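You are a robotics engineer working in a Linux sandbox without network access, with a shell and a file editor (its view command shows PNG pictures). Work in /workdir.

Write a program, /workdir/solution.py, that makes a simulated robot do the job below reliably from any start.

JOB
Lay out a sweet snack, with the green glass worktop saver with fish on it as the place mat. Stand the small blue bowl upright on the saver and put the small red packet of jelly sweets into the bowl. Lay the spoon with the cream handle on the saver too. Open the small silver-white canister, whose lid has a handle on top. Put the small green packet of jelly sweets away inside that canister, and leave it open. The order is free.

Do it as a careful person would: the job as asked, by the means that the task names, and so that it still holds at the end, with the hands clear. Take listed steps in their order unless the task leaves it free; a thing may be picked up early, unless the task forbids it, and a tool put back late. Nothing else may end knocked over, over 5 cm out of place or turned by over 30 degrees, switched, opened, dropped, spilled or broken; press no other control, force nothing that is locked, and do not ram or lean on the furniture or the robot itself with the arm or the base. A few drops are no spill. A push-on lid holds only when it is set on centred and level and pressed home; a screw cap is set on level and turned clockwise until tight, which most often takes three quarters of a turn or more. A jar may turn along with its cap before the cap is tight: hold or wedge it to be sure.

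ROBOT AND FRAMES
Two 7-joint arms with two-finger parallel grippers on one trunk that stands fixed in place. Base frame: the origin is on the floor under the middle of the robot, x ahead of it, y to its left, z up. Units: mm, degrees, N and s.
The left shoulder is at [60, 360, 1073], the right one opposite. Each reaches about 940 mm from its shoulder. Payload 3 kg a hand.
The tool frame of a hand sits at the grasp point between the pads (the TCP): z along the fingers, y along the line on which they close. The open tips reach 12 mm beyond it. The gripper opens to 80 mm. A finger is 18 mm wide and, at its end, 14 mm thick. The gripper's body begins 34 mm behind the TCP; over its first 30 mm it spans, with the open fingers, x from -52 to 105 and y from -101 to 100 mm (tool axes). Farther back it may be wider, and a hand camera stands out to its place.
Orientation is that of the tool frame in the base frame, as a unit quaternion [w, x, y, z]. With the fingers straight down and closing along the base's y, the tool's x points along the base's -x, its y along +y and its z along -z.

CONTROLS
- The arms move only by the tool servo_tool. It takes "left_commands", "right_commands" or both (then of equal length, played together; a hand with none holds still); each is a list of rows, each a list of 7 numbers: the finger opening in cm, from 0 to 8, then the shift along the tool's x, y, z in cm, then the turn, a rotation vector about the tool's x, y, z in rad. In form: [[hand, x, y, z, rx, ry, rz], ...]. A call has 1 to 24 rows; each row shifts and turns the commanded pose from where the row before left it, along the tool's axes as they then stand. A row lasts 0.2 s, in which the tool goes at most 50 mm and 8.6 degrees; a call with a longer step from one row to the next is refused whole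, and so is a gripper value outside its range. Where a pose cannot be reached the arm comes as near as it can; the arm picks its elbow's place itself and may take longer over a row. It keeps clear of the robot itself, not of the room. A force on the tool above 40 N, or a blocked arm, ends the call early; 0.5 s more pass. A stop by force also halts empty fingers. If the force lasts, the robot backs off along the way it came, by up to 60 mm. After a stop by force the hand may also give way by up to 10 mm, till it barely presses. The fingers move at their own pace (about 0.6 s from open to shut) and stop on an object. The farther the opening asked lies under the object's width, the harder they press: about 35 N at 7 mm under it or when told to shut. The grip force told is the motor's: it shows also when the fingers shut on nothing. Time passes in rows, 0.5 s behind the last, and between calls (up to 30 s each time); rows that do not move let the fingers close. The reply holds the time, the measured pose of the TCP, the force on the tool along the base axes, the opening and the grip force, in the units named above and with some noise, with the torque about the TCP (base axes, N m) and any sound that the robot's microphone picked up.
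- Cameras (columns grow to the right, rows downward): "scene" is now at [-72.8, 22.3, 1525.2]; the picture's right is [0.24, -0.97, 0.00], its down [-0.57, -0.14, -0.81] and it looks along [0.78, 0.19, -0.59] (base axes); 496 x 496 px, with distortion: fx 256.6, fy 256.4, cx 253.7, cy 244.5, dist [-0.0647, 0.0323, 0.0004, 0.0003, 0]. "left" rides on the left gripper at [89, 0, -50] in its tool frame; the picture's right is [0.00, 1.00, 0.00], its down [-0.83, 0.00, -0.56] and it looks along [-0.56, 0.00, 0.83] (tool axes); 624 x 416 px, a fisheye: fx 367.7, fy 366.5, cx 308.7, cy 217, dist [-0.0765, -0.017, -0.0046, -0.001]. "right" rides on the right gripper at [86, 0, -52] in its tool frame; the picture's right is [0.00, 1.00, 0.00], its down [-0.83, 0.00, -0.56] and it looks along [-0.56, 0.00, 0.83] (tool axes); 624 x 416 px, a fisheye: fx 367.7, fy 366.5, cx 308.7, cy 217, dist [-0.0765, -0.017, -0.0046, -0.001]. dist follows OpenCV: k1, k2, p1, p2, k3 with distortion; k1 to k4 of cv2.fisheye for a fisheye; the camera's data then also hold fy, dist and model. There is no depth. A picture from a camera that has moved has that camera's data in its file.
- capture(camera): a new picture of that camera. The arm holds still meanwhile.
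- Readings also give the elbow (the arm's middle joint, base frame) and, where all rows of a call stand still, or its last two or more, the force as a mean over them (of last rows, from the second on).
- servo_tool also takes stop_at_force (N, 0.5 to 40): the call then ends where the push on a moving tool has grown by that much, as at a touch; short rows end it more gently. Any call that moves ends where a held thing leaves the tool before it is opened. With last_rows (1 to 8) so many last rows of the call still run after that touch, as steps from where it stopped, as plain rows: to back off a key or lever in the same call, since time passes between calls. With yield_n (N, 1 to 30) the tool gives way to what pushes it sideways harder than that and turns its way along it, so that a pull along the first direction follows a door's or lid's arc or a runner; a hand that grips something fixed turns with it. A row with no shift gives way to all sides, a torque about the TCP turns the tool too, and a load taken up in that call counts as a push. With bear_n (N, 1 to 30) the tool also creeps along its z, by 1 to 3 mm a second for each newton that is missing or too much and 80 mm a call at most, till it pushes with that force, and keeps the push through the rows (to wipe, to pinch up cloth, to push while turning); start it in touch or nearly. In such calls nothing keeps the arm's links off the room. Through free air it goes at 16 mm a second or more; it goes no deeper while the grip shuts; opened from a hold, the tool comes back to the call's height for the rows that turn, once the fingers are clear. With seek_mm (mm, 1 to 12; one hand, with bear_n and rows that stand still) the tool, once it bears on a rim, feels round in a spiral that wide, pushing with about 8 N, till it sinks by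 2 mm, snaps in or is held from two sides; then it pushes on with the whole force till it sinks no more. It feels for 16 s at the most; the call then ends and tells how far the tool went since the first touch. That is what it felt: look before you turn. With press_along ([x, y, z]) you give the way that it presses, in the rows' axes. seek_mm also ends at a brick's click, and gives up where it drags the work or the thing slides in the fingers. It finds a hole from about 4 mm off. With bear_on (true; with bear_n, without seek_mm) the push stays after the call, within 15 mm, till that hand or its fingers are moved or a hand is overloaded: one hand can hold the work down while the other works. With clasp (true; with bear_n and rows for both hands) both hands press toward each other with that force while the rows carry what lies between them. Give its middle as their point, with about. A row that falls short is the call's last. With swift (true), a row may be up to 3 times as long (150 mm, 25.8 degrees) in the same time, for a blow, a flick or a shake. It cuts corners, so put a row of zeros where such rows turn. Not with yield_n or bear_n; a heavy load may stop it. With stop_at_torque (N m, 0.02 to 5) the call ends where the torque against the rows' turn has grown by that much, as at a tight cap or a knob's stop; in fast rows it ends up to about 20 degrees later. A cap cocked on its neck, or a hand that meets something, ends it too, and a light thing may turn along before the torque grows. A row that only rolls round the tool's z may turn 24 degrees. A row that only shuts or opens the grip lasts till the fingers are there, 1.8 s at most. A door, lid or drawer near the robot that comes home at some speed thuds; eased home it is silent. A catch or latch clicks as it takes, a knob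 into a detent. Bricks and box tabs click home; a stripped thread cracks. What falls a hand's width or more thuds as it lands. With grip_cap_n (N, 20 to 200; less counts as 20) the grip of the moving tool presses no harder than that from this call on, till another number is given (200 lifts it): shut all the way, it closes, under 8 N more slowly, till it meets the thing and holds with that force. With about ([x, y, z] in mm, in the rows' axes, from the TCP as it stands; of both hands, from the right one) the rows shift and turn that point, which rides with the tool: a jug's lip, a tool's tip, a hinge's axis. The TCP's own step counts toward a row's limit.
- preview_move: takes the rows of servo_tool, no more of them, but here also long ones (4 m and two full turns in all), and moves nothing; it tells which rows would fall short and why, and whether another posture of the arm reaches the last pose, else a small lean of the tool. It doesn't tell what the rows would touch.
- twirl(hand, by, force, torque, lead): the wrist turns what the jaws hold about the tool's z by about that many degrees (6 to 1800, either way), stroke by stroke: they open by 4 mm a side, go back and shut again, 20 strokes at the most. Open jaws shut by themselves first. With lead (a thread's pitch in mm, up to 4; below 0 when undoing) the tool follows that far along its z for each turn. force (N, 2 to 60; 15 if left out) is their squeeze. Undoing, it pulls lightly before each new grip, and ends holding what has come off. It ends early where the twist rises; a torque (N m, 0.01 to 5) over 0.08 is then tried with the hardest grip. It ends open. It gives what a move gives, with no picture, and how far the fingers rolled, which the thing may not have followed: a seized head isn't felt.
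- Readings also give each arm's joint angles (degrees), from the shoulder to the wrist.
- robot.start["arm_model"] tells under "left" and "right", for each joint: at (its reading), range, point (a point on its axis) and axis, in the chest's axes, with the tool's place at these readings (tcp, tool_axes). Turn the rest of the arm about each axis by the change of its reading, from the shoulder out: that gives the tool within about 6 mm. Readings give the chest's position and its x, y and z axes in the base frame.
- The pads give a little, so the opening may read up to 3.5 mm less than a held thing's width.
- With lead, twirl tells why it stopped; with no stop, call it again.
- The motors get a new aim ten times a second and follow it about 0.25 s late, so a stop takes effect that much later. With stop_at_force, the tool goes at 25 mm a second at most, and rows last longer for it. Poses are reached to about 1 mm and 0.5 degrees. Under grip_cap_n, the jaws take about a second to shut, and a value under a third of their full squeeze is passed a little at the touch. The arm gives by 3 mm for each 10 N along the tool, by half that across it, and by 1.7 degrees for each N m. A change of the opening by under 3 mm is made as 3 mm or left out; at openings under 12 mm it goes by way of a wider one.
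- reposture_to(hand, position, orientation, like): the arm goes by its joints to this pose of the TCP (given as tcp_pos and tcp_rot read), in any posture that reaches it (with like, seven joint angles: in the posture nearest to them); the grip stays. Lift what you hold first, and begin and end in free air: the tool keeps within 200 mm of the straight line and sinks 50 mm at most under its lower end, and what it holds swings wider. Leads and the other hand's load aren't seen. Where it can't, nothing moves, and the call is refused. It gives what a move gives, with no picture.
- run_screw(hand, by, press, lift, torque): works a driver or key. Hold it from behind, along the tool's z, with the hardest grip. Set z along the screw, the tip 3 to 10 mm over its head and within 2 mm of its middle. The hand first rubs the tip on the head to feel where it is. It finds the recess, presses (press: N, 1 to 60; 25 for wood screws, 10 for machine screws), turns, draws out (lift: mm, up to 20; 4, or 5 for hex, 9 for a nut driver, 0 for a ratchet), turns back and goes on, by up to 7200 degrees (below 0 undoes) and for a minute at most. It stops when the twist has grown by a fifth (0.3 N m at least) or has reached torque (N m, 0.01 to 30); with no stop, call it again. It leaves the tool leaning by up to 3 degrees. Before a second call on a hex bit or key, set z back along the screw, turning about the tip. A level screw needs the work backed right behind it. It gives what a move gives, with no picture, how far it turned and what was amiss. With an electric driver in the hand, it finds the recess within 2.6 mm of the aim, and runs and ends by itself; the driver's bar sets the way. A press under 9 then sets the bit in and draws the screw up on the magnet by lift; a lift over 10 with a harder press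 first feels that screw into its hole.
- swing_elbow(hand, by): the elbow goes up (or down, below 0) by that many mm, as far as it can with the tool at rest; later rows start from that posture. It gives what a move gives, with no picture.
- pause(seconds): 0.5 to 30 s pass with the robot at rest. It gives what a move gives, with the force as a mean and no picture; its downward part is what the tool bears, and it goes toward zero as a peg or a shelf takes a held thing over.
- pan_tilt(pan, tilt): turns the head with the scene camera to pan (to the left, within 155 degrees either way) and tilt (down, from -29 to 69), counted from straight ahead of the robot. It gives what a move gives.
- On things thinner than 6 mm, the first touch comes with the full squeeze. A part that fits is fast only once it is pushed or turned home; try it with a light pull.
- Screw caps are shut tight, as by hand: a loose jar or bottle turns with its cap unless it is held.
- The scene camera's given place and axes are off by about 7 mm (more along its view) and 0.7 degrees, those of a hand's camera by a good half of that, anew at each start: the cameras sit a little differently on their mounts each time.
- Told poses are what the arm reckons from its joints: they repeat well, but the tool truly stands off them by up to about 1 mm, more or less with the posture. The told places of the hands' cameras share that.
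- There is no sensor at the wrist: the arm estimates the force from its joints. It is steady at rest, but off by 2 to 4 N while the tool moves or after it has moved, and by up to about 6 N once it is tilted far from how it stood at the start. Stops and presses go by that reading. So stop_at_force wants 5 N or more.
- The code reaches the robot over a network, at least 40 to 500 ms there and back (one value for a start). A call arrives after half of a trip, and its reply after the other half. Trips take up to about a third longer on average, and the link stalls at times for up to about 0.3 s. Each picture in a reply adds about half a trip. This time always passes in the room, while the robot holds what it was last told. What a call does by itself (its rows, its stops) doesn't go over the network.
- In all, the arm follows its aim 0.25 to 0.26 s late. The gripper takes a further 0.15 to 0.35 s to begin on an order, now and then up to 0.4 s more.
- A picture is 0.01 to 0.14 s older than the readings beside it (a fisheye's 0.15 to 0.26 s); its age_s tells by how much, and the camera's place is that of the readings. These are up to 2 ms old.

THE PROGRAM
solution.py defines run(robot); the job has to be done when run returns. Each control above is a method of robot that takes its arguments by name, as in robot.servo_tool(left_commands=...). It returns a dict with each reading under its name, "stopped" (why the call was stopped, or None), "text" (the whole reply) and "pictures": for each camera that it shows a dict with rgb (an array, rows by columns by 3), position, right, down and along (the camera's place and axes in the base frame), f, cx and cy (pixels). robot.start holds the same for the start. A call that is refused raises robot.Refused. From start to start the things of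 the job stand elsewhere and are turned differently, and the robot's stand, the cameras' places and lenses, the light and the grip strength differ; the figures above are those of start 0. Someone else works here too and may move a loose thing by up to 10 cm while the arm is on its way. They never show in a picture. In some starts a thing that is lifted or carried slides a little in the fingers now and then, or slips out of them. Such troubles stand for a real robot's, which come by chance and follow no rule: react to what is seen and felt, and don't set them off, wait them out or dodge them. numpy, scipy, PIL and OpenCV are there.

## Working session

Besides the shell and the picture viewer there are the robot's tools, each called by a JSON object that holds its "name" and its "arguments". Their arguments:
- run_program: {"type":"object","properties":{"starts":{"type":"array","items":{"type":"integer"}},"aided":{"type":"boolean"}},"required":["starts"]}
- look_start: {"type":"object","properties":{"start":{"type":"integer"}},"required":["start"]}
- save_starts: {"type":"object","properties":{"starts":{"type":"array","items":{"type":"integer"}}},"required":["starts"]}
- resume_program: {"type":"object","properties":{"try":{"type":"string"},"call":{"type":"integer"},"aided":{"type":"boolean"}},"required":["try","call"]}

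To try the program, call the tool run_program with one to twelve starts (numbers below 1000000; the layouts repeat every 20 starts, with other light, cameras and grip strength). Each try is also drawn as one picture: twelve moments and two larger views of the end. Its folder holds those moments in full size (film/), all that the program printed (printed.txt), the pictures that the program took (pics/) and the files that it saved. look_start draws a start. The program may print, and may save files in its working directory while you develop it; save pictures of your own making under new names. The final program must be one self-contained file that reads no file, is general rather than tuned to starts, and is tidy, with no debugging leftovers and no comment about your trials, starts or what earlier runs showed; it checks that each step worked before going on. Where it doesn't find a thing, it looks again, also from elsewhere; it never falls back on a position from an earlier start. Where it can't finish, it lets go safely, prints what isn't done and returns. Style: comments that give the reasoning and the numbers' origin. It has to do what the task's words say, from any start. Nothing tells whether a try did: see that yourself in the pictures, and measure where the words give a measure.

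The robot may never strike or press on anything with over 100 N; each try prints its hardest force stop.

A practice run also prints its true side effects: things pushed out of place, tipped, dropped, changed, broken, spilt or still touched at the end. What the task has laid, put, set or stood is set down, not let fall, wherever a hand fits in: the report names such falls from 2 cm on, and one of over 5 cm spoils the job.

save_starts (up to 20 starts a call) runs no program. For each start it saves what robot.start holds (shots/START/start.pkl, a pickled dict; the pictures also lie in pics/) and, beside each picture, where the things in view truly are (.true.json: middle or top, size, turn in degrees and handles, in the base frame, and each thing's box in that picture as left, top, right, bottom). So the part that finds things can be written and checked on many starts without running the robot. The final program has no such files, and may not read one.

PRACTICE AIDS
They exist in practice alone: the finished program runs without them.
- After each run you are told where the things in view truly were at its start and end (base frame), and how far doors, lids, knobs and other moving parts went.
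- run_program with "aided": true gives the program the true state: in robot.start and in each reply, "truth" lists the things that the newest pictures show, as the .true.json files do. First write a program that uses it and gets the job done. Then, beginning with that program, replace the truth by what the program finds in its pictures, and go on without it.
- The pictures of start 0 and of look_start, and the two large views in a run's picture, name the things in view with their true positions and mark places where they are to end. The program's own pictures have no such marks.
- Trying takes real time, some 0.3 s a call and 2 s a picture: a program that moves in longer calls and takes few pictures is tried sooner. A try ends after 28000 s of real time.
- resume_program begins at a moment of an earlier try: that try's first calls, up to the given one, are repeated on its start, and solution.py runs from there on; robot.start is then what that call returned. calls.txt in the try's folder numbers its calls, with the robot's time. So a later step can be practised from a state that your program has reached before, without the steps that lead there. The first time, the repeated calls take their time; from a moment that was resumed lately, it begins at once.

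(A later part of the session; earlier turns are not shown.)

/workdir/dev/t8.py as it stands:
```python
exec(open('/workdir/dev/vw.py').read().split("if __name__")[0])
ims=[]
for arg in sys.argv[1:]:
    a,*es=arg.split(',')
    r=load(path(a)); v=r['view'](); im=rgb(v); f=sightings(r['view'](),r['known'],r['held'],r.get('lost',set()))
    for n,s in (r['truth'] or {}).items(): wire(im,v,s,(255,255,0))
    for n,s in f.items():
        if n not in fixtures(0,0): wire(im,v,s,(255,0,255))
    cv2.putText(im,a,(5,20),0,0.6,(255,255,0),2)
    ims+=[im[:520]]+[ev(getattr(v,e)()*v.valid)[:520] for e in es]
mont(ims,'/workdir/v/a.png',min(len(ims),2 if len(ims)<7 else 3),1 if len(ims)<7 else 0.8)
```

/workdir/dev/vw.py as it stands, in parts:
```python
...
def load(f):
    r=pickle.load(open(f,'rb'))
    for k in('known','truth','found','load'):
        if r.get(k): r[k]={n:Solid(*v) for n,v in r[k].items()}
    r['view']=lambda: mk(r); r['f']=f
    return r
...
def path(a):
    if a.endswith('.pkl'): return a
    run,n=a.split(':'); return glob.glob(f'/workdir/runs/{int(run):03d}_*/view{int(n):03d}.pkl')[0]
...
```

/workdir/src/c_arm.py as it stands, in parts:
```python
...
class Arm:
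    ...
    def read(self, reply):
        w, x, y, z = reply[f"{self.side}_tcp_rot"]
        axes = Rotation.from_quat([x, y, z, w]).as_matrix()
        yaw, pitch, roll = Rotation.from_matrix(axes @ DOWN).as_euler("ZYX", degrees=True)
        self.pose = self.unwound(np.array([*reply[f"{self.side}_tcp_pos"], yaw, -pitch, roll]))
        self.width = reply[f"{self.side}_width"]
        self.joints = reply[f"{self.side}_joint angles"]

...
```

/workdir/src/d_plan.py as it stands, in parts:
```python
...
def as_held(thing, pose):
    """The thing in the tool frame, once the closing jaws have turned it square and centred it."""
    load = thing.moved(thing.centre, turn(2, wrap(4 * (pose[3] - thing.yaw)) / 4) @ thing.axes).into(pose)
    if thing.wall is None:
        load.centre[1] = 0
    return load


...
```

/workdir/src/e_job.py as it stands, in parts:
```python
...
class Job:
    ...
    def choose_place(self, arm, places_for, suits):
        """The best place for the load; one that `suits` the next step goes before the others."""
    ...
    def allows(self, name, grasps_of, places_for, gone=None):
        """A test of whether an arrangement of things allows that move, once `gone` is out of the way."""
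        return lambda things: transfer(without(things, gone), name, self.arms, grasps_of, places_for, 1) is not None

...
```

View /workdir/v/a.png

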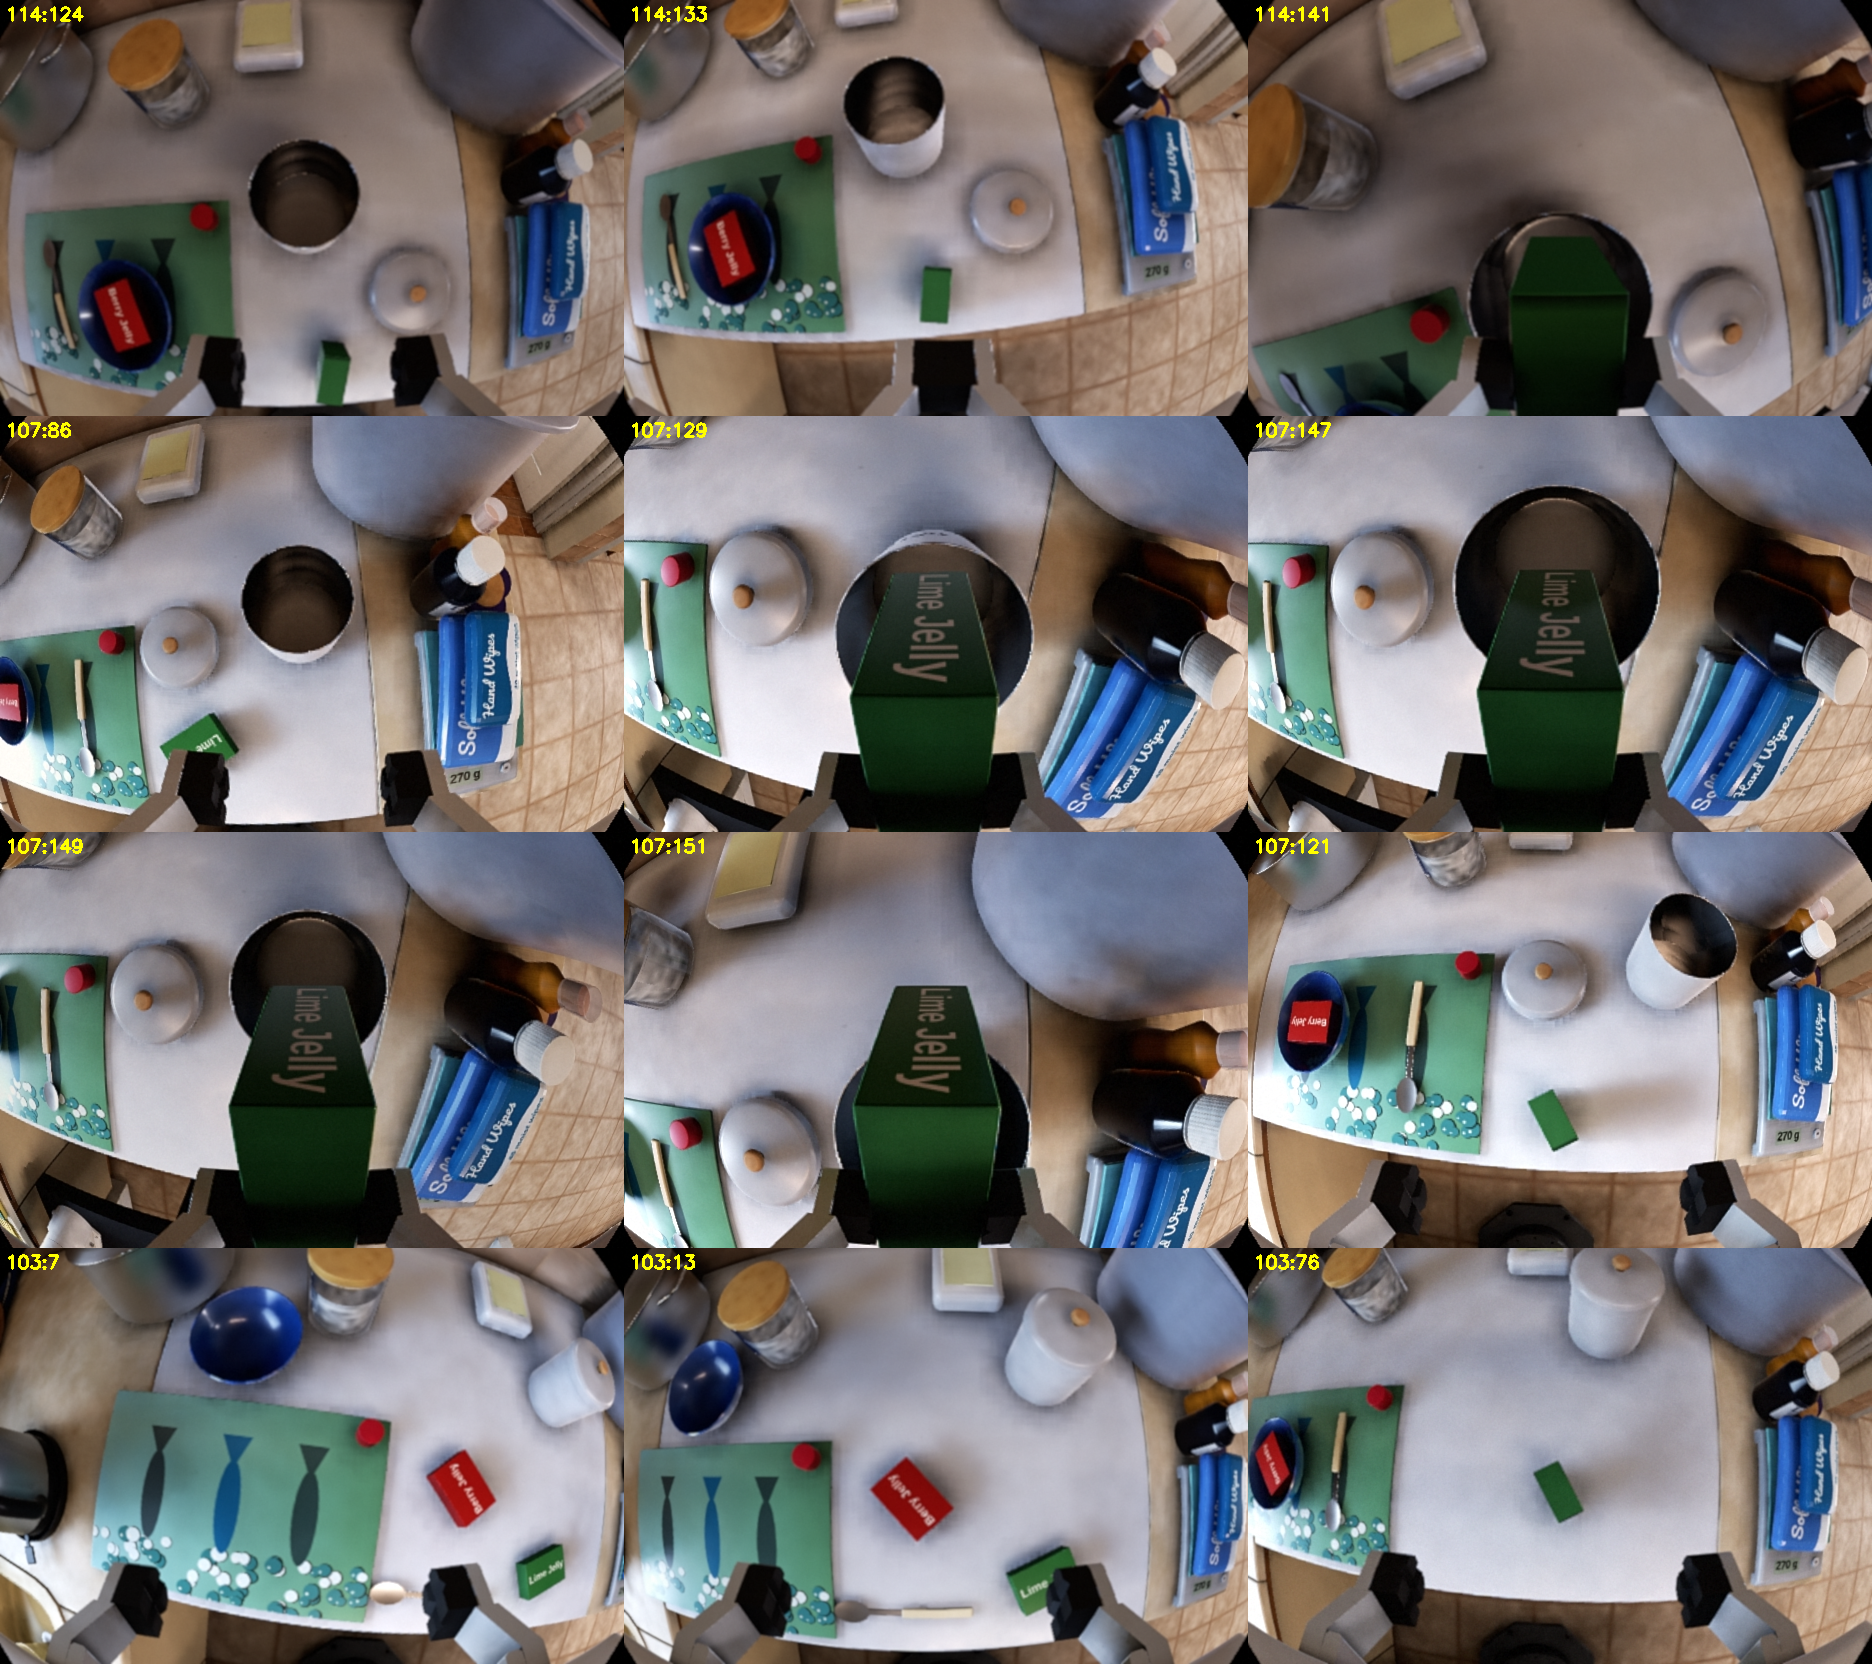

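```bash
cd /workdir; cat > /tmp/t.py <<'E'
exec(open('/workdir/dev/vw.py').read().split("if __name__")[0])
r=load(path('103:153')); th={**r['known'],**r['found']}
class S: start=pickle.load(open('/workdir/shots/3/start.pkl','rb'))
j=Job(S); j.things.update(th); a=j.arms[1]; a.pose=np.array([680.5,-37.5,986.7,-60.4,-0.4,-0.2]); a.width=63.1; a.holding='green packet'; a.load=as_held(th['green packet'],a.pose)
print({n:s.centre for n,s in th.items()})
f=j.allows('green packet',top_grasps,in_canister)
def g(t):
    t0=time.time(); o=f(t); print(o,time.time()-t0,flush=True); return o
j.choose_place(a,aside,g)
E
timeout 100 python3 /tmp/t.py; sed -n 38,72p runs/114_start14/printed.txt | cut -c1-260; sed -n 109,118p runs/107_start7/printed.txt | cut -c1-260; sed -n 140,156p runs/107_start7/printed.txt | cut -c1-260; free -m
```

```text
   #34 t68 l rows 5 g p [592.8 244.9 988.7] q [  7  -1   5 140 -13  20 -67] w 32.4 F [0.7, 0.4, 0.9] 
   #35 t70 l rows 3  p [ 575.9  245.1 1030.7] q [  8  -8   5 141  -9  26 -69] w 32.4 F [1.2, 0.9, 0.3] 
   #36 t73 l rows 15  p [ 620.8  246.7 1280. ] q [  16  -18   -2  122  -23   38 -146] w 32.4 F [-0.5, -0.9, -0.2] 
 LOOK #37 l [ 621  247 1280    7   42    0] cpu 0.4: saver 2,1 -0d | bowl 3,2 | spoon 4,3 1d | green!! 5,-3 -12d | bottl 4,0
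TAKE red packet None t 73.2
TAKE red packet None t 73.2
   #38 t78 l rows 8  p [ 520.   470.5 1280. ] q [   6  -38  -15  138  -25   39 -157] w 32.4 F [1.0, -0.4, 2.0] 
   #39 t81 r rows 15  p [ 815.4 -113.  1041.7] q [ 19  38  -1  73  -1  51 -86] w 79.9 F [0.4, -2.3, 0.4] 
   #40 t83 r rows 1  p [ 815.6 -113.6 1042.8] q [ 19  38  -1  73  -1  51 -86] w 0.0 F [-0.2, -2.6, 0.1] 
 LOOK #41 r [ 816 -114 1043  -75    0   18] cpu 0.4: red p -1,1 0d | green -2,7 -3d
   #42 t85 r rows 4  p [ 837.3 -108.4  981.7] q [ 18  46   0  68  -1  48 -86] w 0.0 F [-0.8, -2.6, 0.2] 
   #43 t89 r rows 14 g p [ 843.7 -106.8  955.8] q [ 18  50   0  66  -1  47 -87] w 0.0 F [-1.1, -1.9, 0.2] stopped in row 14 (right hand): the force on the tool changed by as much as was asked; the commanded pose now 
   #44 t91 r rows 7  p [ 859.6 -135.3  955.7] q [ 15  51   1  63   0  48 -89] w 0.0 F [-3.1, 2.4, 8.0] 
   #45 t92 r rows 3  p [ 848.1 -140.   987.8] q [ 15  46   1  67  -1  49 -89] w 0.0 F [0.8, -0.5, -0.4] 
   #46 t95 r rows 14  p [ 700.4 -104.3 1280.1] q [  19    4    6   98  -26   43 -141] w 0.0 F [0.3, -2.5, -2.5] 
 LOOK #47 r [ 700 -104 1280   -1   42    0] cpu 0.6: saver -7,3 0d | bowl -4,-1 | spoon -4,10 10d | red p -3,1 -1d | green -1,1 1d | lid -2,0 | canis -2,0 | jar at [982 191 985]
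TAKE red packet None t 95.2
TAKE red packet None t 95.2
   #48 t101 r rows 15  p [ 846.8 -135.1 1044.5] q [ 17  45   0  61  -6  57 -71] w 0.0 F [0.0, -2.8, -0.4] 
 LOOK #49 r [ 847 -135 1044  -90    0   18] cpu 0.4: red p 0,1 -0d | green -9,7 -7d
   #50 t104 r rows 4  p [ 869.4 -134.4  981. ] q [ 16  54   0  54  -6  55 -71] w 0.0 F [0.4, -2.4, -1.7] 
   #51 t107 r rows 13 g p [ 875.3 -133.9  955.5] q [ 16  58   0  52  -6  54 -71] w 0.0 F [0.5, -1.8, 0.2] stopped in row 13 (right hand): the force on the tool changed by as much as was asked; the commanded pose now 
   #52 t109 r rows 7  p [ 849.2 -154.8  955.7] q [ 15  48   0  69  -7  46 -71] w 0.0 F [2.5, 1.4, 8.4] 
   #53 t110 r rows 3  p [ 835.3 -156.3  986.8] q [ 15  42   0  74  -7  47 -71] w 0.0 F [-0.7, -2.2, 1.1] 
   #54 t115 r rows 20  p [ 700.4 -134.  1280.1] q [  14    1    8  101  -25   42 -142] w 0.0 F [0.1, -1.6, -0.9] 
 LOOK #55 r [ 700 -134 1280   -3   42    0] cpu 0.6: saver -8,3 0d | bowl -5,0 | red p -3,1 -0d | green -2,0 0d | lid -3,0 | canis -3,0 | jar at [982 192 985]
   #56 t120 r rows 13  p [ 791.6 -166.7 1012.7] q [   7   30    9   94   -8   33 -174] w 0.0 F [1.7, -1.6, -0.4] 
   #57 t121 r rows 1  p [ 791.2 -166.7 1012.6] q [   7   29    9   94   -8   33 -174] w 79.7 F [-0.3, -2.0, 0.3] 
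 LOOK #58 r [ 791 -167 1013   14   24    0] cpu 0.6: red p -1,-1 0d
   #59 t124 r rows 3  p [ 811.  -162.1  972.4] q [  11   36    4   89  -11   32 -164] w 79.7 F [-0.3, -3.2, 0.1] 
   #60 t127 r rows 10 g p [ 829.2 -160.6  931. ] q [  11   43    4   84  -12   30 -163] w 79.7 F [0.1, -0.7, -0.1] 
   #61 t128 r rows 1  p [ 829.3 -160.7  931.1] q [  11   43    4   84  -12   30 -163] w 62.4 F [0.5, -1.1, 0.2] 
TAKE red packet ('right', array([ 829.3, -160.7,  931.1,    6.1,   24.2,    0.2]), 62.4) t 128.5
   #62 t132 r rows 10  p [ 829.4 -159.1 1123.5] q [  11   32    5   73   -8   51 -167] w 62.4 F [0.6, -1.3, -1.8] 
   #63 t137 r rows 24  p [ 664.5  240.4 1013.8] q [  35   52   17   57  -19   49 -167] w 60.7 F [1.1, -1.8, -0.3] 
 LOOK #97 r [616  30 992 -60  45   0] cpu 0.4: green 1,2 0d | lid 2,3
   #98 t213 r rows 3  p [629.9   4.1 960.3] q [-90 -59 115  90   8  64 -86] w 80.0 F [0.2, -0.1, 2.4] 
   #99 t216 r rows 10 g p [645.  -24.4 928.4] q [-92 -61 116  93   9  58 -86] w 80.0 F [0.3, 0.4, 1.0] 
   #100 t217 r rows 1  p [645.1 -24.4 928.5] q [-92 -61 116  94   9  58 -86] w 59.6 F [0.0, 0.6, 1.5] 
TAKE green packet ('right', array([645.1, -24.4, 928.5, -60.2,  45.2,   0.7]), 59.6) t 217.2
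   #101 t219 r rows 24  p [644.3 -24.4 966.1] q [-91 -56 114  94   9  60 -89] w 11.2 F [-0.5, 1.3, 1.5] stopped in row 6 (right hand): the held thing left the tool; the commanded pose is now the measured one
Setback: the right arm did not get where it was sent.
   #102 t221 r rows 5  p [600.3 -24.8 955.9] q [-82 -56 111 103   7  57 -85] w 0.0 F [-0.2, 1.5, 5.7] 
   #103 t224 r rows 13  p [ 607.6  -41.3 1277.3] q [ -36  -16   64  110   -7   40 -148] w 0.0 F [0.3, 1.6, 0.4] 
   #104 ELBOW right q [ -24  -11   54  110  -16   41 -142] [78.0, -294.8, 1393.0]
 LOOK #124 r [ 601  -44 1080   30    8    0] cpu 0.3: green -8,-1 2d
   #125 t267 r rows 3  p [ 596.9  -46.8 1036.5] q [ -34   28   72  111  -34   56 -156] w 59.6 F [0.3, 0.4, 0.9] 
   #126 t269 r rows 9 g p [602.8 -44.4 991.9] q [ -29   32   66  112  -38   52 -153] w 59.6 F [2.2, -0.4, 0.8] 
   #127 t271 r rows 1  p [602.7 -44.6 992.1] q [ -29   32   66  112  -38   52 -153] w 29.6 F [2.1, -0.5, 1.1] 
TAKE green packet ('right', array([602.7, -44.6, 992.1,  27.5,   7.8,   0.2]), 29.6) t 270.6
   #128 t275 r rows 19  p [ 806.6 -181.5 1151.2] q [ -19   43   55   64  -39   74 -161] w 29.6 F [0.6, -0.9, -0.3] 
 LOOK #129 r [ 807 -182 1151   10   15    0] cpu 0.2: spoon -4,8 -1d | HELD green packet [-18.  -2.  11.] tilt [89] | lid -2,4 | canis 0,3
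   #130 t278 r rows 7  p [ 810.5 -182.6 1134.9] q [ -27   32   52   90  -54   39 -135] w 29.6 F [0.7, -0.2, -0.5] 
   #131 t282 r rows 21 g p [ 810.  -180.5 1055.8] q [ -24   35   45   94  -61   33 -127] w 29.6 F [0.2, 1.2, -0.1] stopped in row 18 (right hand): the force on the tool changed by as much as was asked; the commanded pose now 
   #132 t284 r rows 11 g p [ 810.  -180.4 1055.3] q [ -24   35   45   94  -61   32 -127] w 29.6 F [0.7, 1.2, -0.1] stopped in row 5 (right hand): the force on the tool changed by as much as was asked; the commanded pose now l
   #133 t286 r rows 5  p [ 810.4 -181.5 1134.3] q [ -27   31   50   90  -52   38 -135] w 29.6 F [0.6, 1.1, -0.5] 
Setback: the green packet met something on its way down.
   #134 t290 r rows 20  p [ 605.7  -43.  1003.6] q [-22  17  54 123 -74  31 -92] w 29.6 F [-0.2, 1.3, 1.4] 
 LOOK #135 r [ 606  -43 1004    0   38    0] cpu 0.1: spoon -2,4 1d | HELD green packet [-11.   1.  -4.] tilt [89]
   #136 t293 r rows 6  p [ 608.6  -43.2 1015.4] q [ -28   24   64  115  -45   46 -119] w 0.0 F [0.9, 0.2, -0.1] stopped in row 6 (right hand): the held thing left the tool; the commanded pose is now the measured one
   #137 t295 r rows 10  p [ 599.4  -44.4 1280.2] q [ -35  -18   62  111   -4   40 -150] w 0.0 F [-0.7, 0.9, 1.5] 
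   #138 ELBOW right q [ -28  -14   56  111  -10   40 -146] [60.8, -284.1, 1391.0]
               total        used        free      shared  buff/cache   available
Mem:            3984         326        3685          13         192        3658
Swap:              0           0           0
```

```bash
cd /workdir; python3 dev/t8.py 107:124,greenish 107:142,greenish 114:127,greenish 103:78,greenish 103:88,greenish 103:93,greenish; cat dev/truthlib.py
```

```text
# dev only: turn the simulator's truth into the program's things
def true_things(truth, colours, prev=None):
    """colours: dict name->xy of last known packet places, to tell the two packets apart"""
    out={}
    pk=[t for t in truth if t['name']=='jelly packet']
    for t in truth:
        if 'size' not in t: continue
        x,y,z=t['centre']; f,top=t['foot_top_z']; n=t['name']
        if n=='cereal bowl': out['bowl']=Solid.standing(x,y,f,BOWL,rounded=True,wall=BOWL_WALL)
        elif n=='glass worktop saver': out['saver']=Solid.standing(x,y,f,SAVER,t['yaw'])
        elif n=='dessert spoon': out['spoon']=Solid.standing(x,y,f,SPOON,t['yaw'])
        elif n=='canister': out['canister']=Solid.standing(x,y,f,CANISTER,rounded=True,wall=CANISTER_WALL)
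        elif n=='lid' and abs(t['size'][0]-112)<2: out['lid']=Solid.standing(x,y,f,LID,rounded=True)
        elif n=='bottle top': out['bottle top']=Solid.standing(x,y,f,BOTTLE_TOP,rounded=True)
    return out,pk
```

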